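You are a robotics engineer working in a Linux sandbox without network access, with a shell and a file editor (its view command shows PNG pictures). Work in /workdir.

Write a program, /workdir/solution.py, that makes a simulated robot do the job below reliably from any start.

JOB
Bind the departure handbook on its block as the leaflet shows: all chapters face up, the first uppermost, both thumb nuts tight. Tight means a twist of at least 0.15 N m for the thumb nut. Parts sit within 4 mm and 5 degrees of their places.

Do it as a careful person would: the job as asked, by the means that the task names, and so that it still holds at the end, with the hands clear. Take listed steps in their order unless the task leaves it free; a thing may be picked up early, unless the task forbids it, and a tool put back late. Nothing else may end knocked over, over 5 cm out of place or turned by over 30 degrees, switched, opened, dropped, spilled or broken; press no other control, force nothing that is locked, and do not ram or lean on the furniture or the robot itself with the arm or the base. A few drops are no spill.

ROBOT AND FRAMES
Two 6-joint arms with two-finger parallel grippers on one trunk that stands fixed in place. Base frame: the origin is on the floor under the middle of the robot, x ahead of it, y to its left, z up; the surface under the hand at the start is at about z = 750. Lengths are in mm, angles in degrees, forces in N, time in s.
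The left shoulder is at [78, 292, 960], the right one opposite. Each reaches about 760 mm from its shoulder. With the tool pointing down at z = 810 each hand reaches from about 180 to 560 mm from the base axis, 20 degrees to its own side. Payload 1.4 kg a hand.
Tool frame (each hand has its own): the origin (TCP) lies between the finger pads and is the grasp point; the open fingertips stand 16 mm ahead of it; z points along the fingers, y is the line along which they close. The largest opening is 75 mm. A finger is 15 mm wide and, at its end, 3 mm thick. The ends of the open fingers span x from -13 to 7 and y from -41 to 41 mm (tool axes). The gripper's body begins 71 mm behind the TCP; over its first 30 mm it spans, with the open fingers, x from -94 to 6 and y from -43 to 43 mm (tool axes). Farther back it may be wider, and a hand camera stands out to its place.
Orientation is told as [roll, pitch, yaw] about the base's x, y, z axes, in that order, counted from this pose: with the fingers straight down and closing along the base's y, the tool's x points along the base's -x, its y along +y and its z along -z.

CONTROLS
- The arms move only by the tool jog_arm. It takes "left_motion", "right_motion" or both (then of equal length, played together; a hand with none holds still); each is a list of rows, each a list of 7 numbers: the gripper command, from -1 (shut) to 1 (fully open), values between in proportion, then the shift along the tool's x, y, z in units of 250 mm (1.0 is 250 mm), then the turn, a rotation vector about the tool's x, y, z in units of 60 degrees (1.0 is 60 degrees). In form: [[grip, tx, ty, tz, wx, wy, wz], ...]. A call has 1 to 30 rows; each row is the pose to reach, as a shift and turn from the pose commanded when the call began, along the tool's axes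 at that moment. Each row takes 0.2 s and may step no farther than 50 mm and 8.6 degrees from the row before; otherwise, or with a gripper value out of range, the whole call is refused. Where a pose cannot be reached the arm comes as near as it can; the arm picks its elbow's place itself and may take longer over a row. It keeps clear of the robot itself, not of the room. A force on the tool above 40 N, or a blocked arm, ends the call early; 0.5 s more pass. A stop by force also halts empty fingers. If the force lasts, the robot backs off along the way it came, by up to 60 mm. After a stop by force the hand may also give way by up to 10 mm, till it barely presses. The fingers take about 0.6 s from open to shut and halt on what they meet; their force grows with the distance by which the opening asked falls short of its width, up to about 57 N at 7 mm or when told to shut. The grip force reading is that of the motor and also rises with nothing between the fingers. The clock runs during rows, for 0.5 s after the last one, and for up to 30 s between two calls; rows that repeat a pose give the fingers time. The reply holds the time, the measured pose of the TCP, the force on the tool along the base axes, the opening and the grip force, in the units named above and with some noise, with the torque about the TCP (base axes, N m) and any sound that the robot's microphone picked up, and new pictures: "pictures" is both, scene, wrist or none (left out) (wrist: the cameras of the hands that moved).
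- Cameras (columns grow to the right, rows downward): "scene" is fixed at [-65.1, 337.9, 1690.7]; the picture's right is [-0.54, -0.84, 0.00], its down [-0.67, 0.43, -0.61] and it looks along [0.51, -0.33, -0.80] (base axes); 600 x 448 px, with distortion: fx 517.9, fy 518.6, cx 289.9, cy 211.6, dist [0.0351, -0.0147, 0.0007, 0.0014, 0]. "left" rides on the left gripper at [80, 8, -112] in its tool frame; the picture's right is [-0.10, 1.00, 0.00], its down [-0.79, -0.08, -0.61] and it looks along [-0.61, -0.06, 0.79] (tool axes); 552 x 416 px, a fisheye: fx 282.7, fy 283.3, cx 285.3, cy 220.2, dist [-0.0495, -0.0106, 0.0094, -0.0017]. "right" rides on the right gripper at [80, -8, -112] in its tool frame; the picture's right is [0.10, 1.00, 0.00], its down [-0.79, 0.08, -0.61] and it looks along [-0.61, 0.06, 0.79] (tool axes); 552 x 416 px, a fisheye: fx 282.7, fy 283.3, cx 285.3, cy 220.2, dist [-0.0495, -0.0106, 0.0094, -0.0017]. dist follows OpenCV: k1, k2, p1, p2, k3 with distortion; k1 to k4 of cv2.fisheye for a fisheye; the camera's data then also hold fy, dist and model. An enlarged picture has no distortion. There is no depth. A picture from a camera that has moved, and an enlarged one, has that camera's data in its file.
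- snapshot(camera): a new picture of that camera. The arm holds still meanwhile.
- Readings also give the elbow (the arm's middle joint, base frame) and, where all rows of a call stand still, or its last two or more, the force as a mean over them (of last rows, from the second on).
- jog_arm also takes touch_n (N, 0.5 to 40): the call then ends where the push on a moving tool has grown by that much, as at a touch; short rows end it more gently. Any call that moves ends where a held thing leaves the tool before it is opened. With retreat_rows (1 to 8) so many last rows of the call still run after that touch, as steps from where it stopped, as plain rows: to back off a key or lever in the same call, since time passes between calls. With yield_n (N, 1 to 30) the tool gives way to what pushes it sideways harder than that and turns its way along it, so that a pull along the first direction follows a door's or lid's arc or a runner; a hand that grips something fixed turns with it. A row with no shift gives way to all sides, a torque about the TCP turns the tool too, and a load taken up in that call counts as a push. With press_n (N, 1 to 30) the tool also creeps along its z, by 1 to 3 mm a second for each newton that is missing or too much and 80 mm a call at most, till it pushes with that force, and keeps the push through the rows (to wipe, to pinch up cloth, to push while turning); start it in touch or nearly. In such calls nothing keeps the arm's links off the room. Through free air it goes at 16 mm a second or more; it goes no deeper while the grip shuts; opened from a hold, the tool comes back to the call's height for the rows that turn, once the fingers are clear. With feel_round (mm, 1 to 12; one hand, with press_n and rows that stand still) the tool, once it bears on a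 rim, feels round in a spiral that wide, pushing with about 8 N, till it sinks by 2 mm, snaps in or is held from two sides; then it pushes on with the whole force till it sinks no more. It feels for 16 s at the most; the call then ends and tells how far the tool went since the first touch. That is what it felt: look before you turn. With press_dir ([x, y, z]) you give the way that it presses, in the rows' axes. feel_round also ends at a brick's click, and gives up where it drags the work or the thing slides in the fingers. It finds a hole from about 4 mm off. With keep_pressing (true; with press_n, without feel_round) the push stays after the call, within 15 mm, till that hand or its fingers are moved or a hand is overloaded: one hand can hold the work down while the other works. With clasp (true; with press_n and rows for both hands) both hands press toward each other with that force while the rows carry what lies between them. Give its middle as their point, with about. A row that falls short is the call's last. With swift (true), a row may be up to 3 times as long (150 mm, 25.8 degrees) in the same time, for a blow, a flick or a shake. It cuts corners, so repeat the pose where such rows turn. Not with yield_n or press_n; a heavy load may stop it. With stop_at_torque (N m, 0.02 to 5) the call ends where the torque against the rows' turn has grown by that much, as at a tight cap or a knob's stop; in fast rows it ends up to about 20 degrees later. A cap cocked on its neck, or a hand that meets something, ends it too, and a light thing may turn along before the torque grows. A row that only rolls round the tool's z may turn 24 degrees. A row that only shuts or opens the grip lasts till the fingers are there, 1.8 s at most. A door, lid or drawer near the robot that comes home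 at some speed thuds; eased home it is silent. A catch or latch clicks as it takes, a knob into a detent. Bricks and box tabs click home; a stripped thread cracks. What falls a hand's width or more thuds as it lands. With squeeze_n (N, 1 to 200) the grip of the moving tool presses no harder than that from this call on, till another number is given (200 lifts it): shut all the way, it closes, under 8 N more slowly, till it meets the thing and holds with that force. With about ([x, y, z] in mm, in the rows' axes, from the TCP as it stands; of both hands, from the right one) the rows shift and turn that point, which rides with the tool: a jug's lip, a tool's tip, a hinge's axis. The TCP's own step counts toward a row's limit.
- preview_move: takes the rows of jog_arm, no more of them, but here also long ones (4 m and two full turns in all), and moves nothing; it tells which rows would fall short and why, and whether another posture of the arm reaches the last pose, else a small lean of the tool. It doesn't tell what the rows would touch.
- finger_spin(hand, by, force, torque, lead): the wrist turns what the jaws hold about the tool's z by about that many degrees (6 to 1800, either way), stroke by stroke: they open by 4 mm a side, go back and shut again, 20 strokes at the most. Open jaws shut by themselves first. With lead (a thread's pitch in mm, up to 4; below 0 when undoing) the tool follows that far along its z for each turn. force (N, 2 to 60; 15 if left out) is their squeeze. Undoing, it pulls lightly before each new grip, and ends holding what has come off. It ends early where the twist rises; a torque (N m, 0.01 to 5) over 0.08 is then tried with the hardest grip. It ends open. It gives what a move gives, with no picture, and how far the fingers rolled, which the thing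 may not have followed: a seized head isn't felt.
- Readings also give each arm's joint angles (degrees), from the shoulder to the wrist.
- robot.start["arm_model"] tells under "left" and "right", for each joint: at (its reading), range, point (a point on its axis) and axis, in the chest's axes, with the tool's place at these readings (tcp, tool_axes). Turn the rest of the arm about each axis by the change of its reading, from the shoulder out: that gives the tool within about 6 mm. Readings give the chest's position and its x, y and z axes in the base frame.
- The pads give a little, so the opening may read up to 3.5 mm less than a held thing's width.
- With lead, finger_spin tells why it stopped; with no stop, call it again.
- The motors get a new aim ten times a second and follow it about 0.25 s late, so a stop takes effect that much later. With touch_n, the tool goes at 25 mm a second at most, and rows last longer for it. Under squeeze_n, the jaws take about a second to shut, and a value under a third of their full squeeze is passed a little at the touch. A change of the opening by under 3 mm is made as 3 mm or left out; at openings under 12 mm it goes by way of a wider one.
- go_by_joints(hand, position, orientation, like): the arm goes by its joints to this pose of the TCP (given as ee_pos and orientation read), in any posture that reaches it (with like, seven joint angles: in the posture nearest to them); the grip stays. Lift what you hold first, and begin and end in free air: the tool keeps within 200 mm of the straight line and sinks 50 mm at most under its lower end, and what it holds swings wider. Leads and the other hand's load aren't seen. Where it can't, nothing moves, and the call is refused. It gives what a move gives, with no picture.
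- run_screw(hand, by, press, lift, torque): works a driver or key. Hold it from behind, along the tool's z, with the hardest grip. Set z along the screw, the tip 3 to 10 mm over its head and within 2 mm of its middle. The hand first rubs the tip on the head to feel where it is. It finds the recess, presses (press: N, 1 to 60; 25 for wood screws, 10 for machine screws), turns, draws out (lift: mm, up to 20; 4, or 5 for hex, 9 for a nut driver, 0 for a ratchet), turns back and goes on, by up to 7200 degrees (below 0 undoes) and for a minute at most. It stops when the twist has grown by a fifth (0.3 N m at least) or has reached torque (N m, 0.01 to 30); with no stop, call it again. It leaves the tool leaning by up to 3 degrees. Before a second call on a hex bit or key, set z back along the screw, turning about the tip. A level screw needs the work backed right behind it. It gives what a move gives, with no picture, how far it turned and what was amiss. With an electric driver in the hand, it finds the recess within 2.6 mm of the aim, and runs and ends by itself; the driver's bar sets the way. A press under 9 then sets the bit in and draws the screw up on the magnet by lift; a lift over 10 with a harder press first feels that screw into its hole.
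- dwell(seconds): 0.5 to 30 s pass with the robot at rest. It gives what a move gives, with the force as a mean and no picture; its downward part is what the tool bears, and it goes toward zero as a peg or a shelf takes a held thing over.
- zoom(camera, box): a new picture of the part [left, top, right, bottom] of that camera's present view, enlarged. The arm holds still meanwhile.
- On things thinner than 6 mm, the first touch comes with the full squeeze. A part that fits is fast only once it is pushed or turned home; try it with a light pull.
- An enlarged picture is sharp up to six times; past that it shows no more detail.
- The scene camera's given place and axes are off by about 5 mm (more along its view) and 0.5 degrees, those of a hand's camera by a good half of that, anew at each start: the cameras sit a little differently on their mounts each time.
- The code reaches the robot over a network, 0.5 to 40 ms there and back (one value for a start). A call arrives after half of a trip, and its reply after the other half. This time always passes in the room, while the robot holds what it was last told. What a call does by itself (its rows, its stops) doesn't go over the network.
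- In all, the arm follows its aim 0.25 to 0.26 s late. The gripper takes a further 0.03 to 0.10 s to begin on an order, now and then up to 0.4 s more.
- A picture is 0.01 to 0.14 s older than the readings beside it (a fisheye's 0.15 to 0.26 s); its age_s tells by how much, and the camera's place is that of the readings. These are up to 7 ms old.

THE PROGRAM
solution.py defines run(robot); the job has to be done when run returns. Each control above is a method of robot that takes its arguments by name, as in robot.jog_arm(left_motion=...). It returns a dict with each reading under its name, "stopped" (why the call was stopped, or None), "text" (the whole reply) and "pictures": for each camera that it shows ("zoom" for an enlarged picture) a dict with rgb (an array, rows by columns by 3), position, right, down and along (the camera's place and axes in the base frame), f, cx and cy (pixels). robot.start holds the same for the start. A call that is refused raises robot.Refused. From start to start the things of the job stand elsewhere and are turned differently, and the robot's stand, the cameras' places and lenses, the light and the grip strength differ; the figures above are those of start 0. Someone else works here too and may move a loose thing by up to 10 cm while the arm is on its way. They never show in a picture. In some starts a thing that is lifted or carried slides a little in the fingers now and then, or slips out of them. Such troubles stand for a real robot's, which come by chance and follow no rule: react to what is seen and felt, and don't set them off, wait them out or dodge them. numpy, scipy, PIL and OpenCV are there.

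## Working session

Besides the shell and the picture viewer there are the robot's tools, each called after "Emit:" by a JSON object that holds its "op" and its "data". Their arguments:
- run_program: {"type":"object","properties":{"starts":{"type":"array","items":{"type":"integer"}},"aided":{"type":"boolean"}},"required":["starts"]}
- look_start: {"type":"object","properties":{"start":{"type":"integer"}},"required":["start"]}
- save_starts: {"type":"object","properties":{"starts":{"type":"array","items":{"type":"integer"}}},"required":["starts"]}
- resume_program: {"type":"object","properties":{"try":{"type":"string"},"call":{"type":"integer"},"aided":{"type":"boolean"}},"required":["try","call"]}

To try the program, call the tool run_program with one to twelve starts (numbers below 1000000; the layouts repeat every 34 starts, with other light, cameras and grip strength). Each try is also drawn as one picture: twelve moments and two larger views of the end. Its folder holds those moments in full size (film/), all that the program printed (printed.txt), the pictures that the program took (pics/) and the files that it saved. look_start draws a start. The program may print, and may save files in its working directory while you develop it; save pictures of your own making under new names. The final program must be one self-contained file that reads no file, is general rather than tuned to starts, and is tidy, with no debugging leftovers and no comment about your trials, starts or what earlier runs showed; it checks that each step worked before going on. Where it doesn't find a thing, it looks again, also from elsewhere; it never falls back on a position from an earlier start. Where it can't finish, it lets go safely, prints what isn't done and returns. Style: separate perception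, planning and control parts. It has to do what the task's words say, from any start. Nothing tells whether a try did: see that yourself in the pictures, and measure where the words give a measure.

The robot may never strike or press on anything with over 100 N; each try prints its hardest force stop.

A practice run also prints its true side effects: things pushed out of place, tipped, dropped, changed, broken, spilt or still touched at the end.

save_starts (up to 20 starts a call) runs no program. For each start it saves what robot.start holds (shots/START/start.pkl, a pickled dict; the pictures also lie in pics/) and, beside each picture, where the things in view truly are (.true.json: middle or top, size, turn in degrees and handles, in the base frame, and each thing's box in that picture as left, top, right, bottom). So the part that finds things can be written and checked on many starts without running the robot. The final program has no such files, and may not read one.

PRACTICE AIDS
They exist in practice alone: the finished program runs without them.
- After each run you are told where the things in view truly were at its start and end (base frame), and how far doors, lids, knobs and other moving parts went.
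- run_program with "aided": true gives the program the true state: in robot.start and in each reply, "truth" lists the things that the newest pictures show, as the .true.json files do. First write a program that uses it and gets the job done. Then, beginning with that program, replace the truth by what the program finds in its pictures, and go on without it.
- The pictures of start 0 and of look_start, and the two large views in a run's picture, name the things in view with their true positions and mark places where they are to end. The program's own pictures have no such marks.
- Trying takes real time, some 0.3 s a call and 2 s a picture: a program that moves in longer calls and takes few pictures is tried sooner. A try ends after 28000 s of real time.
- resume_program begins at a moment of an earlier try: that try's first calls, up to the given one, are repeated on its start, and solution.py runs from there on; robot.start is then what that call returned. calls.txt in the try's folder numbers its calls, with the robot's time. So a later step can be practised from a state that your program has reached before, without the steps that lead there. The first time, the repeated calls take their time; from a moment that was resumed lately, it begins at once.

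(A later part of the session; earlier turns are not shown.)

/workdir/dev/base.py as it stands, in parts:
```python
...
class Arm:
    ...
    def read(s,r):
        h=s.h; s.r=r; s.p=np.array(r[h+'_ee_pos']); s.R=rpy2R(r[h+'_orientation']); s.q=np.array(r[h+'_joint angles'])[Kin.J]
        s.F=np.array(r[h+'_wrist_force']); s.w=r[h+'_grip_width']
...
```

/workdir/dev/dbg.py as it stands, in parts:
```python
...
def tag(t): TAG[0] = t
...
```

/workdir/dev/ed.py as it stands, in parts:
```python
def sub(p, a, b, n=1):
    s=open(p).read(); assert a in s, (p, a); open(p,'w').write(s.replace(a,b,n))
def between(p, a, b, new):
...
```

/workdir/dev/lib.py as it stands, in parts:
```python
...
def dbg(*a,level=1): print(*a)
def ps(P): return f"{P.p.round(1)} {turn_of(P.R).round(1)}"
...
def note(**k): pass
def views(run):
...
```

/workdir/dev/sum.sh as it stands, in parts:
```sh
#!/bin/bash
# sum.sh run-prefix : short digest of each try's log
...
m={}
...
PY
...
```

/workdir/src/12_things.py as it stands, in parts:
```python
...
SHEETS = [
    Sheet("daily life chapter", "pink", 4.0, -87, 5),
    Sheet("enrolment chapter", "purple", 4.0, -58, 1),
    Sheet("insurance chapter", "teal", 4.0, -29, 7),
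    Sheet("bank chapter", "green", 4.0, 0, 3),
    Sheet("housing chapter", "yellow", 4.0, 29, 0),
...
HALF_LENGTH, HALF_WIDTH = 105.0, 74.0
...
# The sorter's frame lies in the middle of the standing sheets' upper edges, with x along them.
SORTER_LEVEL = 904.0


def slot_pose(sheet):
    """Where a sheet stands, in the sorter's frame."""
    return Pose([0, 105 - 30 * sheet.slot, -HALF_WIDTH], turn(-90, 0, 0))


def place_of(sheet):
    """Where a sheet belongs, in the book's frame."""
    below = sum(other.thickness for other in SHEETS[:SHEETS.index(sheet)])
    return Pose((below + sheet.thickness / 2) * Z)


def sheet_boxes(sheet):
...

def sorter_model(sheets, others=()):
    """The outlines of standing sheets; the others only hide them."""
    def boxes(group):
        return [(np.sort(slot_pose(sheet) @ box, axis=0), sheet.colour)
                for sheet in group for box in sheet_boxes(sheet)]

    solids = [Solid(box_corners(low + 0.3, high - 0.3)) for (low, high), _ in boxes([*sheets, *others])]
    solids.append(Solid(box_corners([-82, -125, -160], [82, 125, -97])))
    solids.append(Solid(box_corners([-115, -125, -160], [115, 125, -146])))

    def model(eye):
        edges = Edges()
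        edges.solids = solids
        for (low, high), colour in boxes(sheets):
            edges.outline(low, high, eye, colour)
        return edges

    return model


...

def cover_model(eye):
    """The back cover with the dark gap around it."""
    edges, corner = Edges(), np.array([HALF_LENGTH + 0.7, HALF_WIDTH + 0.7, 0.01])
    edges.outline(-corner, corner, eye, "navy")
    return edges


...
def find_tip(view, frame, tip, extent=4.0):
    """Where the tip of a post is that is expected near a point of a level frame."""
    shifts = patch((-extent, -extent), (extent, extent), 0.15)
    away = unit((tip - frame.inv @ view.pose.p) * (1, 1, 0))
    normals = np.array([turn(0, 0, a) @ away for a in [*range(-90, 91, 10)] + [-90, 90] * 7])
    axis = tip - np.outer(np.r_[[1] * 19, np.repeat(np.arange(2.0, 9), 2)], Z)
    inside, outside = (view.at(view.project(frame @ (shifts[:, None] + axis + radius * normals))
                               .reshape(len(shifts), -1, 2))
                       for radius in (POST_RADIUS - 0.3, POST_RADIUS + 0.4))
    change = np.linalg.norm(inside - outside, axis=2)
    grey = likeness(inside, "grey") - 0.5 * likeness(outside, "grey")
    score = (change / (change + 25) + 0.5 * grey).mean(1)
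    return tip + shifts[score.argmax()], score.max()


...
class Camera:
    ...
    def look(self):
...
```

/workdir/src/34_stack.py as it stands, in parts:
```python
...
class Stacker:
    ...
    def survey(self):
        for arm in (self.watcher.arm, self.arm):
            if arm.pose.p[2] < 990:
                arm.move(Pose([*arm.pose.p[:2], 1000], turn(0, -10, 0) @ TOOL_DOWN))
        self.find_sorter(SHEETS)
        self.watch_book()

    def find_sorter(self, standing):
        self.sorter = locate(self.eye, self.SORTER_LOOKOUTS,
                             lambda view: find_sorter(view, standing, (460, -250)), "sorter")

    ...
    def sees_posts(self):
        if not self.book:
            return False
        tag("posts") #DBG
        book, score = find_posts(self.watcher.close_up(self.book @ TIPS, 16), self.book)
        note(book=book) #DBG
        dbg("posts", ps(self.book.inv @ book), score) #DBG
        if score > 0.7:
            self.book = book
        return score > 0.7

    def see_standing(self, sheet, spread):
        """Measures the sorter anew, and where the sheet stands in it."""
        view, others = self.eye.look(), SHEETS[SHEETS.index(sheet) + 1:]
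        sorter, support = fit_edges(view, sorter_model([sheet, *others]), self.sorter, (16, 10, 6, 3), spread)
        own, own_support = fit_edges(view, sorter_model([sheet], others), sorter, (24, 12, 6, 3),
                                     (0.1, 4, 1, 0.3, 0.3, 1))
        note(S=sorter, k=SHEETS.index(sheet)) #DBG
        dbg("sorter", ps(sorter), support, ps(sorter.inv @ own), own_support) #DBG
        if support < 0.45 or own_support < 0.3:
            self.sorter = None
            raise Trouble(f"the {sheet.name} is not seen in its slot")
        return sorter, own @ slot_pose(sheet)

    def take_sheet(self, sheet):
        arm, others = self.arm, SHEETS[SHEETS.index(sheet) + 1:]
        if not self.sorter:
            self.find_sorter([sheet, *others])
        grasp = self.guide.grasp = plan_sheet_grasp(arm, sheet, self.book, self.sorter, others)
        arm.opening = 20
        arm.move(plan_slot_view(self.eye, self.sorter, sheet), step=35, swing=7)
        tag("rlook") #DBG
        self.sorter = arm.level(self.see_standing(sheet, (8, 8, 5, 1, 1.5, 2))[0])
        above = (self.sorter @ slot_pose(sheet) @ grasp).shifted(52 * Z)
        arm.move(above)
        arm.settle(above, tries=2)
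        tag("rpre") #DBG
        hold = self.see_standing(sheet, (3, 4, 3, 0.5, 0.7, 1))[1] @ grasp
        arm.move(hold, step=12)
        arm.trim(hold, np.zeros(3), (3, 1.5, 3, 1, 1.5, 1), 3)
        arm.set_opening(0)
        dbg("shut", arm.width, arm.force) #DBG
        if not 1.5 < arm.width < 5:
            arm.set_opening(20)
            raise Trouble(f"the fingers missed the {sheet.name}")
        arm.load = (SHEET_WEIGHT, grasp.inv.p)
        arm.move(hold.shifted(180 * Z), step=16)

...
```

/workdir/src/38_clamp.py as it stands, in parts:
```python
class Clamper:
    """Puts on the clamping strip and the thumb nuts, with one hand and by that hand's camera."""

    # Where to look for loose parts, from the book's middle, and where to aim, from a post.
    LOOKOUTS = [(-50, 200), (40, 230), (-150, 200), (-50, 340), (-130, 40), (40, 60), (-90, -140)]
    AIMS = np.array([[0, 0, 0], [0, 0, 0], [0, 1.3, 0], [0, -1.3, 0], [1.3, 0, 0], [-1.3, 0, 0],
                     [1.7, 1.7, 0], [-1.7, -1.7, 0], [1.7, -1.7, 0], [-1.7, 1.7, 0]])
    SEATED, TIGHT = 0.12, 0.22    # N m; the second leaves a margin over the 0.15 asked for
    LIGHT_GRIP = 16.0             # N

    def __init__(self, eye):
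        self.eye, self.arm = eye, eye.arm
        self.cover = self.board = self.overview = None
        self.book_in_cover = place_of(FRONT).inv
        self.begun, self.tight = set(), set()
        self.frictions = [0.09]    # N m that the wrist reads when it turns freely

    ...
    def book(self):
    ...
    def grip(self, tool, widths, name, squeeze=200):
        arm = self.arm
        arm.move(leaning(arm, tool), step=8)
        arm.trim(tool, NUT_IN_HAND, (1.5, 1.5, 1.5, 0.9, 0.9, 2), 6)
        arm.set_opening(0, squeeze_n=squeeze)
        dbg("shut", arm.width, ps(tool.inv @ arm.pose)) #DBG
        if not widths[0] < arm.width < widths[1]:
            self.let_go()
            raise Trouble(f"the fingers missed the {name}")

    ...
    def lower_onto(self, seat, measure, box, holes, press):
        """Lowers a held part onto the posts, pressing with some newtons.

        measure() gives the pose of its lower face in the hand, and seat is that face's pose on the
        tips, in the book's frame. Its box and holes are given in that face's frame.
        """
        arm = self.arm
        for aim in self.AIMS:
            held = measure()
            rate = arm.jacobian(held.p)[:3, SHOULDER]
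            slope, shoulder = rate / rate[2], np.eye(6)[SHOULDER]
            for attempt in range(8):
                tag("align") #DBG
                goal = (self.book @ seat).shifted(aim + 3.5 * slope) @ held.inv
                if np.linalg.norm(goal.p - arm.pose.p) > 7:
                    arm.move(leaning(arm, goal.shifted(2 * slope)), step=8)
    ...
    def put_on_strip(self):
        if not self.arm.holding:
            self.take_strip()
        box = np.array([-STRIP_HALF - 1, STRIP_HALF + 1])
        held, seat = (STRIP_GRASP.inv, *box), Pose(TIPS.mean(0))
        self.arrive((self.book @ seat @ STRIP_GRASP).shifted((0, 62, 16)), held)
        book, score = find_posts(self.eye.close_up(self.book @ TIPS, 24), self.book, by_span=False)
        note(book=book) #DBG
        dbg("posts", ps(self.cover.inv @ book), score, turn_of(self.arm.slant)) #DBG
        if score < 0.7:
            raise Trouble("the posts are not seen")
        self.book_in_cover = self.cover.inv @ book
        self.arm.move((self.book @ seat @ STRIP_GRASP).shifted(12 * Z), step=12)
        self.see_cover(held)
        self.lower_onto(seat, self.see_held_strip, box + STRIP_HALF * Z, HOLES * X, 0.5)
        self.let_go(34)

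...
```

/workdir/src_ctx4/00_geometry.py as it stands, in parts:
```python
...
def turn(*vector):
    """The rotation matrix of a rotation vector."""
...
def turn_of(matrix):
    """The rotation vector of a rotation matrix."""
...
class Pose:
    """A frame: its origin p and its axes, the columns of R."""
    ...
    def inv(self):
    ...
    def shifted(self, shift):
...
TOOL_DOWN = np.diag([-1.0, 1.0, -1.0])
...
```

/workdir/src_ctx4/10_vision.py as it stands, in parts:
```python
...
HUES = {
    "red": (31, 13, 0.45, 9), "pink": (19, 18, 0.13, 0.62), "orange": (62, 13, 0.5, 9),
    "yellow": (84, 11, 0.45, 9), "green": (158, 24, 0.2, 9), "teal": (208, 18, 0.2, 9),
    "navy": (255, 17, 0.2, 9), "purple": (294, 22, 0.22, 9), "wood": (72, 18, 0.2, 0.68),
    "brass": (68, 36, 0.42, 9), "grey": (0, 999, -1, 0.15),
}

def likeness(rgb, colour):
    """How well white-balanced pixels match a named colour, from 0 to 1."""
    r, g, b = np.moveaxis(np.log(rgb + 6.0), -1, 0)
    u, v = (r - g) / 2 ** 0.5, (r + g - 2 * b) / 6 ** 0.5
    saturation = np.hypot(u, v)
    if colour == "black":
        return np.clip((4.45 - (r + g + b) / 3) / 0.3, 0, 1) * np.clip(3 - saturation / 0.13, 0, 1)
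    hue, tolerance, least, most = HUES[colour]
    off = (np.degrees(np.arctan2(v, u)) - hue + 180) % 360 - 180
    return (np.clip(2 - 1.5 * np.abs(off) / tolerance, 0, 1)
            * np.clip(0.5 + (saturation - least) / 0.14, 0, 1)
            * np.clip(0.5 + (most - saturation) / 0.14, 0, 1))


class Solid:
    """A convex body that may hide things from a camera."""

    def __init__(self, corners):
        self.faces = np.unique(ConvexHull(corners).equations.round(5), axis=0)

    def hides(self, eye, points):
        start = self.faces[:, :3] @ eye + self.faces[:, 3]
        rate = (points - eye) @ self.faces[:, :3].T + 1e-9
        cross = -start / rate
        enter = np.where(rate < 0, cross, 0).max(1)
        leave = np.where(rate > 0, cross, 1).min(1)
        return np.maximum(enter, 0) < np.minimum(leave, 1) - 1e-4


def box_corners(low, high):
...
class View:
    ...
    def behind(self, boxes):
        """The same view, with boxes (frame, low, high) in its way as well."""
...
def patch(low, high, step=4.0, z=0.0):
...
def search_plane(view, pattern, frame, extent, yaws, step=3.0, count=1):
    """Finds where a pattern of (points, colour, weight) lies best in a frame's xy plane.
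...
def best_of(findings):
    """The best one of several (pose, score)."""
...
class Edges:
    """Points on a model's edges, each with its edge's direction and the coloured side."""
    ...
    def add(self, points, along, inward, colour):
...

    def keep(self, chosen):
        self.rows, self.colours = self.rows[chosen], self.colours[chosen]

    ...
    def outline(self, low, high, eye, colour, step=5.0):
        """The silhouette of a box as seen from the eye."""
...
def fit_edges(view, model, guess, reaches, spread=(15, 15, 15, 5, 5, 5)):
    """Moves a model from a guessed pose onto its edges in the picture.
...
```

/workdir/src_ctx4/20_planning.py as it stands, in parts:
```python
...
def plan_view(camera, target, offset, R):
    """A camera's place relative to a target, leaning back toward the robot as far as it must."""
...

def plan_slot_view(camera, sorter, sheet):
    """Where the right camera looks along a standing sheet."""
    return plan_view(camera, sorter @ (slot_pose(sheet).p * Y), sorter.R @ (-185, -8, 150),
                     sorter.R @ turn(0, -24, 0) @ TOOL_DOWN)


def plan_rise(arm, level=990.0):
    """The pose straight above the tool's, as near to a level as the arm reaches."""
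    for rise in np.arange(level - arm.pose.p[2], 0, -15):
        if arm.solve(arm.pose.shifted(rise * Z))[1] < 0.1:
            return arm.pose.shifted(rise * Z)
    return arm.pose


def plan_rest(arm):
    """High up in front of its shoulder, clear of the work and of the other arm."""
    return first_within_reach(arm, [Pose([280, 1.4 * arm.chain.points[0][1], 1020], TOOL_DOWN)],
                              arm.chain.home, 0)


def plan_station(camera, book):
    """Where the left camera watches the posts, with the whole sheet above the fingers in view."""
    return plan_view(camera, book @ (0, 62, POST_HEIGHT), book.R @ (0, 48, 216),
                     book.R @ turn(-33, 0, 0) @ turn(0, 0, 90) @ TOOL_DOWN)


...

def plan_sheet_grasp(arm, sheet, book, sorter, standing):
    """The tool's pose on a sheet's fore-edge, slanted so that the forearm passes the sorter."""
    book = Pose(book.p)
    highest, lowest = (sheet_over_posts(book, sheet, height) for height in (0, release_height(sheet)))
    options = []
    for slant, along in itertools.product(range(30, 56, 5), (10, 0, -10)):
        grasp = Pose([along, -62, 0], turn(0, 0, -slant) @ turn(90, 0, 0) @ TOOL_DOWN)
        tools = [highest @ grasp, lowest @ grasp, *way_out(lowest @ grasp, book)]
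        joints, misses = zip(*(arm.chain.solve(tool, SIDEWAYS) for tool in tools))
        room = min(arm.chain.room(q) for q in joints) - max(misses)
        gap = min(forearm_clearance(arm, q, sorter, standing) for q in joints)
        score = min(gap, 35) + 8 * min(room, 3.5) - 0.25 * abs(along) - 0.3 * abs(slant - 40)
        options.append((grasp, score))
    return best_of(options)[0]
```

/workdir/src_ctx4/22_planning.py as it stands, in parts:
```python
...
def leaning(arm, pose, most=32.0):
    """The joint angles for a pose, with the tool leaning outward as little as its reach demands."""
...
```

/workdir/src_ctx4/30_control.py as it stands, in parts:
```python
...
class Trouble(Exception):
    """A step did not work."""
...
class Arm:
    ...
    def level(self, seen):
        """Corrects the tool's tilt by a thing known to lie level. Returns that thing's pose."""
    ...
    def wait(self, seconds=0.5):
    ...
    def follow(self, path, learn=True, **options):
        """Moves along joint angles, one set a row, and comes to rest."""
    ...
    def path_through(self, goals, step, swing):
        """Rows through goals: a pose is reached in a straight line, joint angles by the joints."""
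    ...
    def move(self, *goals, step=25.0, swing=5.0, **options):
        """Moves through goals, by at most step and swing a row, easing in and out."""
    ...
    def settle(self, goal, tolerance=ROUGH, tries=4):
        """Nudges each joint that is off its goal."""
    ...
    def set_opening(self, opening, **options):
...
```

```bash
cd /workdir && python3 - <<'E'
exec(open('dev/ed.py').read())
p='src/10_vision.py'
between(p,"def likeness","class Solid",'''def tone(rgb):
    """The hue, saturation and brightness of white-balanced pixels."""
    r, g, b = np.moveaxis(np.log(rgb + 6.0), -1, 0)
    u, v = (r - g) / 2 ** 0.5, (r + g - 2 * b) / 6 ** 0.5
    return np.degrees(np.arctan2(v, u)), np.hypot(u, v), (r + g + b) / 3


def likeness(rgb, colour):
    """How well pixels match a named colour, from 0 to 1."""
    hue, saturation, brightness = tone(rgb)
    if colour == "black":
        return np.clip((4.45 - brightness) / 0.3, 0, 1) * np.clip(3 - saturation / 0.13, 0, 1)
    middle, tolerance, least, most = HUES[colour]
    off = (hue - middle + 180) % 360 - 180
    return (np.clip(2 - 1.5 * np.abs(off) / tolerance, 0, 1)
            * np.clip(0.5 + (saturation - least) / 0.14, 0, 1)
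            * np.clip(0.5 + (most - saturation) / 0.14, 0, 1))


''')
sub(p,'''    def keep(self, chosen):''','''    def include(self, other, pose):
        points, along, inward = other.rows.transpose(1, 0, 2)
        self.rows = np.vstack([self.rows, np.stack([pose @ points, along @ pose.R.T, inward @ pose.R.T], 1)])
        self.colours = np.r_[self.colours, other.colours]

    def keep(self, chosen):''')
p='src/12_things.py'
sub(p,"POST_RADIUS + 0.4))","POST_RADIUS + 0.45))")
sub(p,'''    grey = likeness(inside, "grey") - 0.5 * likeness(outside, "grey")
    score = (change / (change + 25) + 0.5 * grey).mean(1)
''','''    greyer = tone(outside)[1] - tone(inside)[1]
    score = (change / (change + 25) + greyer).mean(1)
''')
between(p,"def slot_pose","def place_of",'''WALL_HEIGHT = 51.0


def slot_pose(sheet, foot=(0, 0, 0), lean=0.0):
    """How a sheet stands in the sorter's frame: in its slot, or with its foot shifted, and leaning."""
    slot = np.array([0, 105 - 30 * sheet.slot, -2 * HALF_WIDTH])
    return Pose(slot + foot, turn(lean, 0, 0)) @ Pose(HALF_WIDTH * Z, turn(-90, 0, 0))


def waiting(sheet):
    """This sheet and those after it, each with its pose in its slot."""
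    return {other: slot_pose(other) for other in SHEETS[SHEETS.index(sheet):]}


''')
sub(p,"SORTER_LEVEL = 904.0\n\n\nWALL_HEIGHT = 51.0","SORTER_LEVEL, WALL_HEIGHT = 904.0, 51.0")
between(p,"def sorter_model","def cover_model",'''def sorter_boxes(stances):
    """The sorter's walls, its base and the sheets in it, as (frame, low, high)."""
    sheets = [(pose, low + 0.3, high - 0.3) for sheet, pose in stances.items()
              for low, high in sheet_boxes(sheet)]
    return sheets + [(Pose(), (-82, -125, -160), (82, 125, WALL_HEIGHT - 2 * HALF_WIDTH)),
                     (Pose(), (-115, -125, -160), (115, 125, -146))]


def outline_model(sheet, eye):
    edges = Edges()
    for low, high in sheet_boxes(sheet):
        edges.outline(low, high, eye, sheet.colour)
    return edges


def sorter_model(stances):
    """The outlines of the sheets that stand in the sorter."""
    solids = [Solid(frame @ box_corners(*box)) for frame, *box in sorter_boxes(stances)]

    def model(eye):
        edges = Edges()
        edges.solids = solids
        for sheet, pose in stances.items():
            edges.include(outline_model(sheet, pose.inv @ eye), pose)
        return edges

    return model


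def find_sorter(view, stances, near, extent=(260, 300)):
    pattern = []
    for sheet, pose in stances.items():
        edge = patch((-100, 0), (100, 0)) + Y * pose.p[1]
        beside = np.vstack([edge + 9 * Y, edge - 9 * Y, edge[:8] - 38 * X, edge[-8:] + 38 * X])
        pattern += [(edge, sheet.colour, 1.0), (beside, sheet.colour, -0.7)]
    frame = Pose([*near[:2], SORTER_LEVEL])
    places = search_plane(view, pattern, frame, extent, range(-36, 37, 3), count=3)
    model = sorter_model(stances)
    return best_of(fit_edges(view, model, guess, (24, 16, 10, 6, 3), (20, 15, 12, 3, 3, 4))
                   for guess, _ in places)


def find_stance(view, sheet, sorter, fallen):
    """How a sheet stands in its slot or, fallen, how it leans on the walls or beside them."""
    others = {other: pose for other, pose in waiting(sheet).items() if other is not sheet}
    view = view.behind((sorter @ frame, *box) for frame, *box in sorter_boxes(others))
    guesses, spread = [slot_pose(sheet)], (6, 1, 2, 1.5, 1, 0.3)
    if fallen:
        guesses = [slot_pose(sheet, WALL_HEIGHT * Z, lean) for lean in range(-54, 55, 12)]
        guesses += [slot_pose(sheet, y * Y, lean) for y in (-15, 15) for lean in (-8, 8)]
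        spread = (10, 4, 6, 6, 4, 2)
    seen, support = best_of(fit_edges(view, partial(outline_model, sheet), sorter @ guess,
                                      (24, 16, 10, 6, 3), spread) for guess in guesses)
    return sorter.inv @ seen, support


''')
p='src/20_planning.py'
between(p,"def plan_slot_view","def plan_rise",'''def plan_slot_view(camera, sorter, sheet, aside):
    """Where the right camera looks along a standing sheet."""
    return plan_view(camera, sorter @ (slot_pose(sheet).p * Y), sorter.R @ (-185, aside, 150),
                     sorter.R @ turn(0, -24, 0) @ TOOL_DOWN)


''')
between(p,"def plan_rest","def plan_station",'''def plan_rest(arm):
    """High up in front of its shoulder, clear of the work and of the other arm."""
    outward = 25 * np.sign(arm.chain.points[0][1])
    return np.array([outward, 5, 90, 80, 90, outward])


''')
p='src/34_stack.py'
between(p,"    def see_standing","        arm.move(hold, step=12)",'''    def see_standing(self, sheet):
        """Measures the sorter anew. Returns how the waiting sheets stand in it."""
        stances = waiting(sheet)
        for aside in (-8, -70, 50):
            self.arm.move(plan_slot_view(self.eye, self.sorter, sheet, aside), step=35, swing=7)
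            tag("rlook") #DBG
            view = self.eye.look()
            sorter, support = fit_edges(view, sorter_model(stances), self.sorter, (16, 10, 6, 3),
                                        (8, 8, 5, 1, 1.5, 2))
            sorter = sorter if support > 0.5 else self.sorter
            for fallen in (False, True):
                stance, own_support = find_stance(view, sheet, sorter, fallen)
                note(S=sorter, k=SHEETS.index(sheet), stance=stance) #DBG
                dbg("sorter", ps(sorter), support, fallen, ps(slot_pose(sheet).inv @ stance), own_support) #DBG
                if own_support > 0.6:
                    self.sorter = self.arm.level(sorter)
                    return {**stances, sheet: stance}
        self.sorter = None
        raise Trouble(f"the {sheet.name} is not seen in the sorter")

    def take_sheet(self, sheet):
        arm = self.arm
        if not self.sorter:
            self.find_sorter(sheet)
        grasp = self.guide.grasp = plan_sheet_grasp(arm, sheet, self.book, self.sorter)
        arm.opening = 20
        stances = self.see_standing(sheet)
        above = self.sorter @ stances[sheet] @ grasp.shifted(-52 * Y)
        arm.move(above)
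        arm.settle(above, tries=2)
        tag("rpre") #DBG
        sorter, support = fit_edges(self.eye.look(), sorter_model(stances), self.sorter,
                                    (16, 10, 6, 3), (3, 4, 3, 0.5, 0.7, 1))
        note(S=sorter, k=SHEETS.index(sheet), stance=stances[sheet]) #DBG
        dbg("rpre", ps(self.sorter.inv @ sorter), support) #DBG
        if support < 0.3:
            raise Trouble(f"the {sheet.name} is not where it was seen")
        hold = sorter @ stances[sheet] @ grasp
''')
sub(p,"arm.move(hold.shifted(180 * Z), step=16)","arm.move((sorter @ slot_pose(sheet) @ grasp).shifted(180 * Z), step=16)")
sub(p,"self.find_sorter(SHEETS)","self.find_sorter(SHEETS[0])")
sub(p,"def find_sorter(self, standing):","def find_sorter(self, sheet):")
sub(p,"find_sorter(view, standing, (460","find_sorter(view, waiting(sheet), (460")
sub(p,"score > 0.7","score > 0.55",2)
sub('src/20_planning.py',"def plan_sheet_grasp(arm, sheet, book, sorter, standing):","def plan_sheet_grasp(arm, sheet, book, sorter):")
sub('src/20_planning.py',"    book = Pose(book.p)\n","    book, standing = Pose(book.p), list(waiting(sheet))[1:]\n")
sub('src/38_clamp.py',"if score < 0.7:","if score < 0.55:")
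E
cat > dev/t19.py <<'E'
exec(open('/workdir/dev/lib.py').read())
for d in sorted(glob.glob('runs/030*')):
    r=d[5:];o=[];dev=[]
    for v in views(r):
        if v.tag=='rlook' and 'S' in v.n:
            s=SHEETS[v.n['k']];a,su=find_stance(v,s,v.n['S'],False);o.append(su);dev.append(np.r_[(slot_pose(s).inv@a).p,turn_of((slot_pose(s).inv@a).R)])
            if su<0.6 or (r=='030_start49'):
                t=time.time();b,sb=find_stance(v,s,prev if su<.6 else v.n['S'],True);print('   fallen?',s.colour,round(su,2),ps(slot_pose(s).inv@b),round(sb,2),round(time.time()-t,1))
            prev=v.n['S']
    print(r,np.array(o),np.abs(dev).max(0))
E
python3 dev/t19.py
```

```text
030_start36 [0.97 0.97 0.93 0.96 0.91 0.94 0.87 0.76] [5.41 0.25 0.19 0.12 0.09 0.05]
030_start37 [0.97 0.96 0.9  0.88 0.87 0.95 0.76 0.82 0.71] [7.94 0.28 0.31 0.49 0.19 0.08]
   fallen? navy 0.58 [-1.3  0.3 -6.2] [-1.7  0.2 -0.3] 0.58 0.3
030_start38 [0.89 0.95 0.94 0.9  0.72 0.81 0.67 0.83 0.58] [2.48 0.22 0.3  0.23 0.18 0.06]
030_start41 [0.94 0.93 0.89 0.91 0.93 0.91 0.91 0.84] [2.66 0.25 0.2  0.25 0.12 0.09]
030_start43 [0.96 0.88 0.9  0.86 0.9  0.94 0.91 0.63] [2.78 0.3  0.21 0.28 0.1  0.11]
030_start48 [0.96 0.97 0.93 0.92 0.9  0.98 0.97 0.97] [1.08 0.3  0.34 0.32 0.08 0.08]
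   fallen? pink 0.95 [ 0.4  1.1 -0. ] [ 0.   0.  -0.8] 0.93 0.3
   fallen? purple 0.95 [0.8 1.8 0.1] [-0.1 -0.   0.3] 0.95 0.3
   fallen? teal 0.95 [1.6 0.9 0.2] [ 0.2  0.1 -0.5] 0.96 0.3
   fallen? green 0.9 [0.9 0.9 0.1] [0.1 0.1 0. ] 0.91 0.3
   fallen? yellow 0.88 [0.1 2.4 0.2] [ 0.  -0.1  1.1] 0.89 0.3
   fallen? orange 0.97 [3.  2.3 0.2] [ 0.1  0.2 -0.4] 0.95 0.3
   fallen? red 0.94 [2.2 2.3 0.2] [ 0.   0.  -0.6] 0.95 0.3
   fallen? red 0.28 [  8.9 -39.7 -32.7] [31.3 -0.4 -0.7] 0.9 0.3
030_start49 [0.95 0.95 0.95 0.9  0.88 0.97 0.94 0.28] [1.72 0.23 0.29 0.21 0.33 0.08]
030_start52 [0.96 0.95 0.85 0.89 0.91 0.98 0.93 0.97] [2.28 0.22 0.36 0.35 0.2  0.05]
030_start55 [0.96 0.97 0.91 0.94 0.96 0.91 0.92 0.79] [1.74 0.2  0.18 0.27 0.14 0.05]
030_start66 [0.95 0.94 0.89 0.92 0.91 0.9 ] [2.03 0.26 0.27 0.16 0.19 0.04]
030_start69 [0.97 0.93 0.91 0.92 0.82 0.78 0.79 0.81] [1.59 0.13 0.28 0.47 0.2  0.03]
030_start95 [0.96 0.96 0.9  0.87 0.88 0.94 0.95 0.78] [4.21 0.32 0.28 0.26 0.09 0.08]
```

```bash
cd /workdir && python3 - <<'E'
exec(open('dev/ed.py').read())
p='src/12_things.py'
between(p,"def find_stance","def cover_model",'''def find_stance(view, sheet, sorter):
    """How a sheet stands in its slot or, after a fall, leans on the slot's walls or beside them."""
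    def fit(guess, spread):
        return fit_edges(view, partial(outline_model, sheet), sorter @ guess, (24, 16, 10, 6, 3), spread)

    others = {other: pose for other, pose in waiting(sheet).items() if other is not sheet}
    view = view.behind((sorter @ frame, *box) for frame, *box in sorter_boxes(others))
    seen, support = fit(slot_pose(sheet), (2, 1, 2, 1.5, 1, 0.3))
    if support < 0.7:
        guesses = [slot_pose(sheet, WALL_HEIGHT * Z, lean) for lean in range(-54, 55, 12)]
        guesses += [slot_pose(sheet, y * Y, lean) for y in (-15, 15) for lean in (-8, 8)]
        fallen = best_of(fit(guess, (10, 4, 6, 6, 4, 2)) for guess in guesses)
        if fallen[1] > max(0.55, support + 0.15):
            seen, support = fallen
    return sorter.inv @ seen, support


''')
p='src/34_stack.py'
between(p,"            for fallen in","        self.sorter = None\n        raise",'''            stance, own_support = find_stance(view, sheet, sorter)
            note(S=sorter, k=SHEETS.index(sheet), stance=stance) #DBG
            dbg("sorter", ps(sorter), support, ps(slot_pose(sheet).inv @ stance), own_support) #DBG
            if own_support > 0.45:
                self.sorter = self.arm.level(sorter)
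                return {**stances, sheet: stance}
''')
p='src/38_clamp.py'
sub(p,"[0, 1.3, 0], [0, -1.3, 0], [1.3, 0, 0], [-1.3, 0, 0],","[-1.2, 0, 0], [1.2, 0, 0], [0, 1.2, 0], [0, -1.2, 0],")
sub(p,"for aim in self.AIMS:","for aim in self.AIMS @ seat.R.T:")
sub(p,"LIGHT_GRIP = 16.0","LIGHT_GRIP = 22.0")
sub(p,'''        arm.set_opening(0, squeeze_n=squeeze)
''','''        arm.set_opening(0, squeeze_n=squeeze)
        if arm.width > widths[1] - 2:
            dbg("STILL WIDE", arm.width, arm.reply[arm.hand + "_gripper_force"]) #DBG
            arm.set_opening(0)
''')
E
cat > dev/drop.py <<'E'
# lets each sheet fall once during the lift
import random
def HOOK(robot, S, C, steps):
    dropped=set(); arm=S.arm; move=arm.move; take=S.take_sheet
    rnd=random.Random(int(robot.start['left_ee_pos'][0]*10))
    def take_sheet(sheet):
        def lift(*goals, **k):
            if k.get('step')==16 and sheet not in dropped and sheet.colour in DROP:
                dropped.add(sheet)
                path=arm.path_through(goals,16,5);n=rnd.randint(5,8)
                arm.follow(path[:n]);arm.set_opening(7);arm.wait(1);dbg('DROPPED',sheet.colour,n)
                raise Trouble('dropped')
            return move(*goals, **k)
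        arm.move=lift
        try: take(sheet)
        finally: arm.move=move
    S.take_sheet=take_sheet
    return steps[:LAST]
DROP=('pink','purple','green');LAST=5
E
./build.sh dev/drop.py
```

```text
1950 solution.py
```

Emit:
{"op": "run_program", "data": {"starts": [66,55,49,6,8,10]}}

```text
start 66: the program ran to its end; ended at 266 s after 169 calls; force stops 0; side effects: none; picture: runs/031_start66/film.png
truly, at the start (base frame, mm): daily life chapter middle [429.0, -289.0, 835.0], turned 131.0 degrees; enrolment chapter middle [431.0, -169.0, 835.0], turned 120.0 degrees; insurance chapter middle [428.0, -348.0, 835.0], turned 106.0 degrees; bank chapter middle [430.0, -229.0, 835.0], turned 89.0 degrees; housing chapter middle [432.0, -139.0, 835.0], turned 72.0 degrees; flight chapter middle [429.0, -319.0, 835.0], turned 58.0 degrees; visa chapter middle [431.0, -199.0, 835.0], turned 47.0 degrees; front cover middle [430.0, -259.0, 830.0], turned 89.0 degrees; clamping strip middle [491.0, 361.0, 772.0], turned -123.0 degrees; thumb nut middle [387.0, 385.0, 762.0], turned -32.0 degrees; thumb nut middle [563.0, 419.0, 762.0], turned -108.0 degrees; back cover middle [458.0, 169.0, 835.0], turned -90.0 degrees; binding block middle [458.0, 170.0, 782.0], turned -90.0 degrees; chapter sorter middle [430.0, -244.0, 778.0], turned -91.0 degrees
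truly, at the end (base frame, mm): daily life chapter middle [456.0, 163.0, 815.0], turned -91.0 degrees; enrolment chapter middle [456.0, 163.0, 819.0], turned -91.0 degrees; insurance chapter middle [456.0, 163.0, 823.0], turned -91.0 degrees; bank chapter middle [456.0, 163.0, 827.0], turned -91.0 degrees; housing chapter middle [432.0, -139.0, 835.0], turned 86.0 degrees; flight chapter middle [429.0, -318.0, 835.0], turned 88.0 degrees; visa chapter middle [431.0, -199.0, 835.0], turned 88.0 degrees; front cover middle [430.0, -258.0, 830.0], turned 88.0 degrees; clamping strip middle [491.0, 361.0, 772.0], turned -123.0 degrees; thumb nut middle [387.0, 385.0, 762.0], turned -32.0 degrees; thumb nut middle [563.0, 419.0, 762.0], turned -108.0 degrees; back cover middle [458.0, 168.0, 835.0], turned -90.0 degrees; binding block middle [458.0, 170.0, 782.0], turned -90.0 degrees; chapter sorter middle [430.0, -244.0, 778.0], turned -91.0 degrees; fastener board middle [505.0, 382.0, 760.0], turned -123.0 degrees
Could not put on the daily life chapter at try 1: dropped
Could not put on the enrolment chapter at try 1: dropped
Could not put on the bank chapter at try 1: dropped
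The handbook is bound.

start 55: the program ran to its end; ended at 267 s after 168 calls; force stops 0; side effects: none; picture: runs/031_start55/film.png
truly, at the start (base frame, mm): daily life chapter middle [482.0, -243.0, 835.0], turned 125.0 degrees; enrolment chapter middle [496.0, -124.0, 835.0], turned 114.0 degrees; insurance chapter middle [475.0, -302.0, 835.0], turned 100.0 degrees; bank chapter middle [489.0, -183.0, 835.0], turned 83.0 degrees; housing chapter middle [499.0, -94.0, 835.0], turned 67.0 degrees; flight chapter middle [478.0, -273.0, 835.0], turned 53.0 degrees; visa chapter middle [492.0, -153.0, 835.0], turned 42.0 degrees; front cover middle [485.0, -213.0, 830.0], turned 83.0 degrees; clamping strip middle [548.0, 373.0, 772.0], turned -89.0 degrees; thumb nut middle [448.0, 426.0, 765.0], turned -140.0 degrees; thumb nut middle [620.0, 468.0, 757.0], turned -60.0 degrees; back cover middle [508.0, 219.0, 835.0], turned -90.0 degrees; binding block middle [508.0, 220.0, 782.0], turned -90.0 degrees; chapter sorter middle [487.0, -198.0, 778.0], turned -97.0 degrees; fastener board middle [548.0, 398.0, 760.0], turned -89.0 degrees
truly, at the end (base frame, mm): daily life chapter middle [506.0, 213.0, 815.0], turned -91.0 degrees; enrolment chapter middle [506.0, 213.0, 819.0], turned -91.0 degrees; insurance chapter middle [505.0, 213.0, 823.0], turned -91.0 degrees; bank chapter middle [505.0, 213.0, 827.0], turned -91.0 degrees; housing chapter middle [499.0, -95.0, 835.0], turned 80.0 degrees; flight chapter middle [478.0, -273.0, 835.0], turned 78.0 degrees; visa chapter middle [492.0, -154.0, 835.0], turned 76.0 degrees; front cover middle [485.0, -214.0, 830.0], turned 82.0 degrees; clamping strip middle [548.0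, 373.0, 772.0], turned -89.0 degrees; thumb nut middle [448.0, 426.0, 765.0], turned -140.0 degrees; thumb nut middle [620.0, 468.0, 757.0], turned -60.0 degrees; back cover middle [508.0, 218.0, 835.0], turned -90.0 degrees; binding block middle [508.0, 220.0, 782.0], turned -90.0 degrees; chapter sorter middle [487.0, -198.0, 778.0], turned -97.0 degrees; fastener board middle [548.0, 398.0, 760.0], turned -89.0 degrees
Could not put on the daily life chapter at try 1: dropped
Could not put on the enrolment chapter at try 1: dropped
Could not put on the bank chapter at try 1: dropped
The handbook is bound.

start 49: the program ran to its end; ended at 250 s after 162 calls; force stops 0; side effects: none; picture: runs/031_start49/film.png
truly, at the start (base frame, mm): daily life chapter middle [406.0, -395.0, 835.0], turned 119.0 degrees; enrolment chapter middle [432.0, -278.0, 835.0], turned 108.0 degrees; insurance chapter middle [393.0, -454.0, 835.0], turned 94.0 degrees; bank chapter middle [419.0, -337.0, 835.0], turned 77.0 degrees; housing chapter middle [439.0, -249.0, 835.0], turned 61.0 degrees; flight chapter middle [399.0, -425.0, 835.0], turned 47.0 degrees; visa chapter middle [426.0, -308.0, 835.0], turned 36.0 degrees; front cover middle [413.0, -366.0, 830.0], turned 77.0 degrees; clamping strip middle [416.0, 261.0, 772.0], turned -102.0 degrees; thumb nut middle [434.0, 191.0, 757.0], turned -62.0 degrees; thumb nut middle [504.0, 284.0, 765.0], turned -170.0 degrees; fastener board middle [421.0, 286.0, 760.0], turned -102.0 degrees; back cover middle [408.0, 69.0, 835.0], turned -90.0 degrees; binding block middle [408.0, 70.0, 782.0], turned -90.0 degrees; chapter sorter middle [416.0, -352.0, 778.0], turned -103.0 degrees
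truly, at the end (base frame, mm): daily life chapter middle [406.0, 62.0, 815.0], turned -91.0 degrees; enrolment chapter middle [405.0, 63.0, 819.0], turned -91.0 degrees; insurance chapter middle [406.0, 63.0, 823.0], turned -90.0 degrees; bank chapter middle [405.0, 62.0, 827.0], turned -91.0 degrees; housing chapter middle [439.0, -250.0, 835.0], turned 75.0 degrees; flight chapter middle [399.0, -425.0, 835.0], turned 73.0 degrees; visa chapter middle [426.0, -308.0, 835.0], turned 71.0 degrees; front cover middle [413.0, -366.0, 830.0], turned 76.0 degrees; clamping strip middle [416.0, 261.0, 772.0], turned -102.0 degrees; thumb nut middle [434.0, 191.0, 757.0], turned -62.0 degrees; thumb nut middle [504.0, 284.0, 765.0], turned -170.0 degrees; back cover middle [407.0, 68.0, 835.0], turned -90.0 degrees; binding block middle [408.0, 70.0, 782.0], turned -90.0 degrees; chapter sorter middle [416.0, -352.0, 778.0], turned -103.0 degrees; fastener board middle [421.0, 286.0, 760.0], turned -102.0 degrees; leaflet middle [708.0, 80.0, 883.0], turned -94.0 degrees
Could not put on the daily life chapter at try 1: dropped
Could not put on the enrolment chapter at try 1: dropped
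Could not put on the bank chapter at try 1: dropped
The handbook is bound.

start 6: the program ran to its end; ended at 251 s after 161 calls; force stops 0; side effects: none; picture: runs/031_start6/film.png
truly, at the start (base frame, mm): daily life chapter middle [492.0, -398.0, 835.0], turned 129.0 degrees; enrolment chapter middle [498.0, -278.0, 835.0], turned 118.0 degrees; insurance chapter middle [489.0, -458.0, 835.0], turned 104.0 degrees; bank chapter middle [495.0, -338.0, 835.0], turned 87.0 degrees; housing chapter middle [499.0, -248.0, 835.0], turned 71.0 degrees; flight chapter middle [491.0, -428.0, 835.0], turned 57.0 degrees; visa chapter middle [496.0, -308.0, 835.0], turned 46.0 degrees; front cover middle [493.0, -368.0, 830.0], turned 87.0 degrees; clamping strip middle [487.0, 230.0, 772.0], turned -89.0 degrees; thumb nut middle [401.0, 270.0, 765.0], turned -116.0 degrees; thumb nut middle [571.0, 310.0, 765.0], turned -131.0 degrees; fastener board middle [487.0, 255.0, 760.0], turned -89.0 degrees; back cover middle [458.0, 69.0, 835.0], turned -90.0 degrees; binding block middle [458.0, 70.0, 782.0], turned -90.0 degrees; chapter sorter middle [494.0, -354.0, 778.0], turned -93.0 degrees
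truly, at the end (base frame, mm): daily life chapter middle [456.0, 63.0, 815.0], turned -91.0 degrees; enrolment chapter middle [455.0, 63.0, 819.0], turned -91.0 degrees; insurance chapter middle [456.0, 63.0, 823.0], turned -91.0 degrees; bank chapter middle [456.0, 62.0, 827.0], turned -91.0 degrees; housing chapter middle [499.0, -248.0, 835.0], turned 85.0 degrees; flight chapter middle [491.0, -428.0, 835.0], turned 83.0 degrees; visa chapter middle [496.0, -308.0, 835.0], turned 81.0 degrees; front cover middle [493.0, -368.0, 830.0], turned 87.0 degrees; clamping strip middle [487.0, 230.0, 772.0], turned -89.0 degrees; thumb nut middle [401.0, 270.0, 765.0], turned -116.0 degrees; thumb nut middle [571.0, 310.0, 765.0], turned -131.0 degrees; back cover middle [457.0, 68.0, 835.0], turned -90.0 degrees; binding block middle [458.0, 70.0, 782.0], turned -90.0 degrees; chapter sorter middle [494.0, -353.0, 778.0], turned -93.0 degrees; fastener board middle [487.0, 255.0, 760.0], turned -89.0 degrees
Could not put on the daily life chapter at try 1: dropped
Could not put on the enrolment chapter at try 1: dropped
Could not put on the bank chapter at try 1: dropped
The handbook is bound.

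start 8: the program ran to its end; ended at 267 s after 168 calls; force stops 0; side effects: none; picture: runs/031_start8/film.png
truly, at the start (base frame, mm): daily life chapter middle [442.0, -396.0, 835.0], turned 124.0 degrees; enrolment chapter middle [458.0, -277.0, 835.0], turned 113.0 degrees; insurance chapter middle [434.0, -455.0, 835.0], turned 99.0 degrees; bank chapter middle [450.0, -336.0, 835.0], turned 82.0 degrees; housing chapter middle [462.0, -247.0, 835.0], turned 66.0 degrees; flight chapter middle [438.0, -425.0, 835.0], turned 51.0 degrees; visa chapter middle [454.0, -306.0, 835.0], turned 40.0 degrees; front cover middle [446.0, -366.0, 830.0], turned 82.0 degrees; clamping strip middle [442.0, 200.0, 772.0], turned -91.0 degrees; thumb nut middle [508.0, 329.0, 757.0], turned 68.0 degrees; thumb nut middle [398.0, 266.0, 765.0], turned 72.0 degrees; fastener board middle [443.0, 225.0, 760.0], turned -91.0 degrees; back cover middle [458.0, 69.0, 835.0], turned -90.0 degrees; binding block middle [458.0, 70.0, 782.0], turned -90.0 degrees; chapter sorter middle [448.0, -351.0, 778.0], turned -98.0 degrees
truly, at the end (base frame, mm): daily life chapter middle [456.0, 64.0, 815.0], turned -91.0 degrees; enrolment chapter middle [455.0, 63.0, 819.0], turned -91.0 degrees; insurance chapter middle [455.0, 64.0, 823.0], turned -91.0 degrees; bank chapter middle [455.0, 63.0, 827.0], turned -91.0 degrees; housing chapter middle [462.0, -248.0, 835.0], turned 79.0 degrees; flight chapter middle [438.0, -425.0, 835.0], turned 77.0 degrees; visa chapter middle [454.0, -306.0, 835.0], turned 76.0 degrees; front cover middle [446.0, -366.0, 830.0], turned 81.0 degrees; clamping strip middle [442.0, 200.0, 772.0], turned -91.0 degrees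; thumb nut middle [508.0, 329.0, 757.0], turned 68.0 degrees; thumb nut middle [398.0, 266.0, 765.0], turned 72.0 degrees; back cover middle [457.0, 69.0, 835.0], turned -90.0 degrees; chapter sorter middle [448.0, -351.0, 778.0], turned -98.0 degrees; binding block middle [458.0, 70.0, 782.0], turned -90.0 degrees; fastener board middle [443.0, 225.0, 760.0], turned -91.0 degrees
Could not put on the daily life chapter at try 1: dropped
Could not put on the enrolment chapter at try 1: dropped
Could not put on the bank chapter at try 1: dropped
The handbook is bound.

start 10: the program ran to its end; ended at 246 s after 155 calls; force stops 0; side effects: none; picture: runs/031_start10/film.png
truly, at the start (base frame, mm): daily life chapter middle [445.0, -386.0, 835.0], turned 122.0 degrees; enrolment chapter middle [465.0, -268.0, 835.0], turned 111.0 degrees; insurance chapter middle [435.0, -445.0, 835.0], turned 97.0 degrees; bank chapter middle [455.0, -327.0, 835.0], turned 80.0 degrees; housing chapter middle [470.0, -238.0, 835.0], turned 64.0 degrees; flight chapter middle [440.0, -416.0, 835.0], turned 50.0 degrees; visa chapter middle [460.0, -297.0, 835.0], turned 39.0 degrees; front cover middle [450.0, -356.0, 830.0], turned 80.0 degrees; clamping strip middle [460.0, 245.0, 772.0], turned -96.0 degrees; thumb nut middle [546.0, 297.0, 765.0], turned 21.0 degrees; thumb nut middle [403.0, 330.0, 765.0], turned -24.0 degrees; fastener board middle [463.0, 269.0, 760.0], turned -96.0 degrees; back cover middle [458.0, 69.0, 835.0], turned -90.0 degrees; binding block middle [458.0, 70.0, 782.0], turned -90.0 degrees; chapter sorter middle [452.0, -342.0, 778.0], turned -100.0 degrees
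truly, at the end (base frame, mm): daily life chapter middle [456.0, 63.0, 815.0], turned -91.0 degrees; enrolment chapter middle [456.0, 64.0, 819.0], turned -91.0 degrees; insurance chapter middle [456.0, 64.0, 823.0], turned -91.0 degrees; bank chapter middle [456.0, 63.0, 827.0], turned -91.0 degrees; housing chapter middle [469.0, -239.0, 835.0], turned 78.0 degrees; flight chapter middle [440.0, -416.0, 835.0], turned 76.0 degrees; visa chapter middle [460.0, -297.0, 835.0], turned 74.0 degrees; front cover middle [450.0, -356.0, 830.0], turned 80.0 degrees; clamping strip middle [460.0, 245.0, 772.0], turned -96.0 degrees; thumb nut middle [546.0, 297.0, 765.0], turned 21.0 degrees; thumb nut middle [403.0, 330.0, 765.0], turned -24.0 degrees; back cover middle [458.0, 68.0, 835.0], turned -90.0 degrees; binding block middle [458.0, 70.0, 782.0], turned -90.0 degrees; chapter sorter middle [452.0, -342.0, 778.0], turned -100.0 degrees; fastener board middle [463.0, 269.0, 760.0], turned -96.0 degrees
Could not put on the daily life chapter at try 1: dropped
Could not put on the enrolment chapter at try 1: dropped
Could not put on the bank chapter at try 1: dropped
The handbook is bound.
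```

```bash
cd /workdir; for d in runs/031*; do echo "# $d"; grep -A12 DROPPED $d/log.txt | grep "DROPPED\|^sorter\|^rpre\|^shut" | sed 's/^sorter \[[^]]*\] \[[^]]*\]//' | tr '\n' ' ' | sed 's/DROPPED/\n/g' | cut -c1-170; echo; done; dev/sum.sh 031 | grep "##\|REPLY"
```

```text
# runs/031_start10

 pink 6  0.76 [-0.1 -0.1 -0.4] [-0. 0. -0.] 0.97 rpre [-1.6 -1.1 1.8] [-0.5 -0.6 1. ] 0.75 shut 3.4 [-0.9 0.7 -0.9] 
 purple 5  0.79 [0.5 -0.1 0.4] [0.1 0. -0. ] 0.91 rpre [-0.3 -1.8 3.5] [-1.3 -0.9 0.9] 0.79 shut 3.4 [0.6 -0.2 -0.1] 
 green 7  0.81 [0.6 -0.2 0.1] [0.2 0. -0. ] 0.92 rpre [-0.4 -2.8 3.2] [-1.1 -0.6 0.8] 0.83 shut 3.4 [0.5 -0.1 0.7] 

# runs/031_start49

 pink 6  0.84 [1.2 -0.3 -0.8] [-0.1 0.1 -0. ] 0.94 rpre [0.7 0.8 -0.2] [-0.1 -0.1 0.5] 0.81 shut 3.4 [-2. 0.4 0.6] 
 purple 6  0.84 [-0.2 0.4 0.6] [0.3 -0.2 0.1] 0.95 rpre [1.1 -5.2 0.6] [-0.8 -0.6 0. ] 0.86 shut 3.4 [0. 0. -0.5] 
 green 5  0.87 [0.9 -0.2 -0. ] [0.2 0.2 -0. ] 0.92 rpre [1.1 -3.7 0.9] [-0.7 -0.3 0. ] 0.86 shut 3.4 [0.5 -1. -0.3] 

# runs/031_start55

 pink 8  0.58 [-1.8 -45.8 20.5] [-16.8 -0.2 -0.1] 0.9 rpre [5.8 -0.2 -6.3] [-0.6 -1. 0.9] 0.84 shut 3.5 [-3.9 -2.3 -0.3] 
 purple 5  0.52 [-0.7 -46.8 19.2] [-15.7 0.1 -0.4] 0.86 rpre [7.9 2.7 -3.6] [-0.4 -1.2 0.8] 0.76 shut 3.5 [-3.2 -3.4 -0.1] 
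 green 5  0.88 [0.3 0. -0.3] [-0.1 0.1 -0. ] 0.89 rpre [3.7 4. -7. ] [-0.1 -0.8 1. ] 0.78 shut 3.5 [0.8 0.7 -0.6] 

# runs/031_start6

 pink 7  0.8 [-2. 0.3 -0.3] [-0.1 0.2 -0.1] 0.94 rpre [-1.4 4.1 0.7] [0.4 0.1 0.6] 0.72 shut 3.5 [-0.9 -0.5 -0.8] 
 purple 8  0.83 [-0.3 -0.1 0.1] [0.1 0. -0.1] 0.94 rpre [-0. -2.1 2.2] [-0.4 -0.4 0. ] 0.77 shut 3.5 [-1.9 -0.5 -0.6] 
 green 5  0.85 [0.1 0. -0.1] [0.1 0. -0. ] 0.91 rpre [-1.2 2.5 1.3] [0.2 -0.1 0.3] 0.77 shut 3.5 [-2.9 -0.5 0.4] 

# runs/031_start66

 pink 6  0.8 [-0.2 0.3 -0.6] [0. 0.1 0. ] 0.96 rpre [-3.2 0.2 4. ] [-0.3 0.2 0. ] 0.65 shut 3.4 [-1. 0. -0.1] 
 purple 7  0.62 [2.3 -46.1 19.3] [-16. 0.8 -0.3] 0.86 rpre [-3. 1.3 2.3] [0.4 0. -0.1] 0.76 shut 3.4 [-0.3 0.2 1.2] 
 green 8  0.86 [-0.5 0.2 0.4] [0.3 -0. -0. ] 0.88 rpre [-3.3 1. 6. ] [-0.1 -0.3 0.1] 0.57 shut 3.4 [-1.5 -1.9 -0.1] 

# runs/031_start8

 pink 6  0.82 [-0.8 0.1 0.1] [0.2 0.1 -0.1] 0.93 rpre [2.7 -1.7 -5. ] [-0.6 -0.2 -0.6] 0.73 shut 3.3 [0.5 -0.1 0.1] 
 purple 5  0.84 [0.7 -0.1 0.3] [0.4 0. 0. ] 0.98 rpre [1.9 -3.4 -2.7] [-0.9 -0.6 -0.8] 0.8 shut 3.3 [0.4 -0.2 -0.6] 
 green 8  0.87 [0.6 0.1 0.2] [0.2 -0. 0. ] 0.91 rpre [2.5 -2.9 -3.7] [-0.8 -0.4 -0.8] 0.8 shut 3.3 [-1.1 -0.2 -0.2] 

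## 031_start10  real 274s  aligns 8 dips 4 DOWN 0 strokes 0
REPLY 28.2 heard: thud
REPLY 195.9 heard: thud
## 031_start49  real 289s  aligns 11 dips 4 DOWN 0 strokes 0
## 031_start55  real 303s  aligns 13 dips 4 DOWN 0 strokes 0
## 031_start6  real 288s  aligns 11 dips 4 DOWN 0 strokes 0
REPLY 93.8 heard: thud
## 031_start66  real 301s  aligns 15 dips 4 DOWN 0 strokes 0
REPLY 210.8 heard: thud
## 031_start8  real 282s  aligns 14 dips 4 DOWN 0 strokes 0
```

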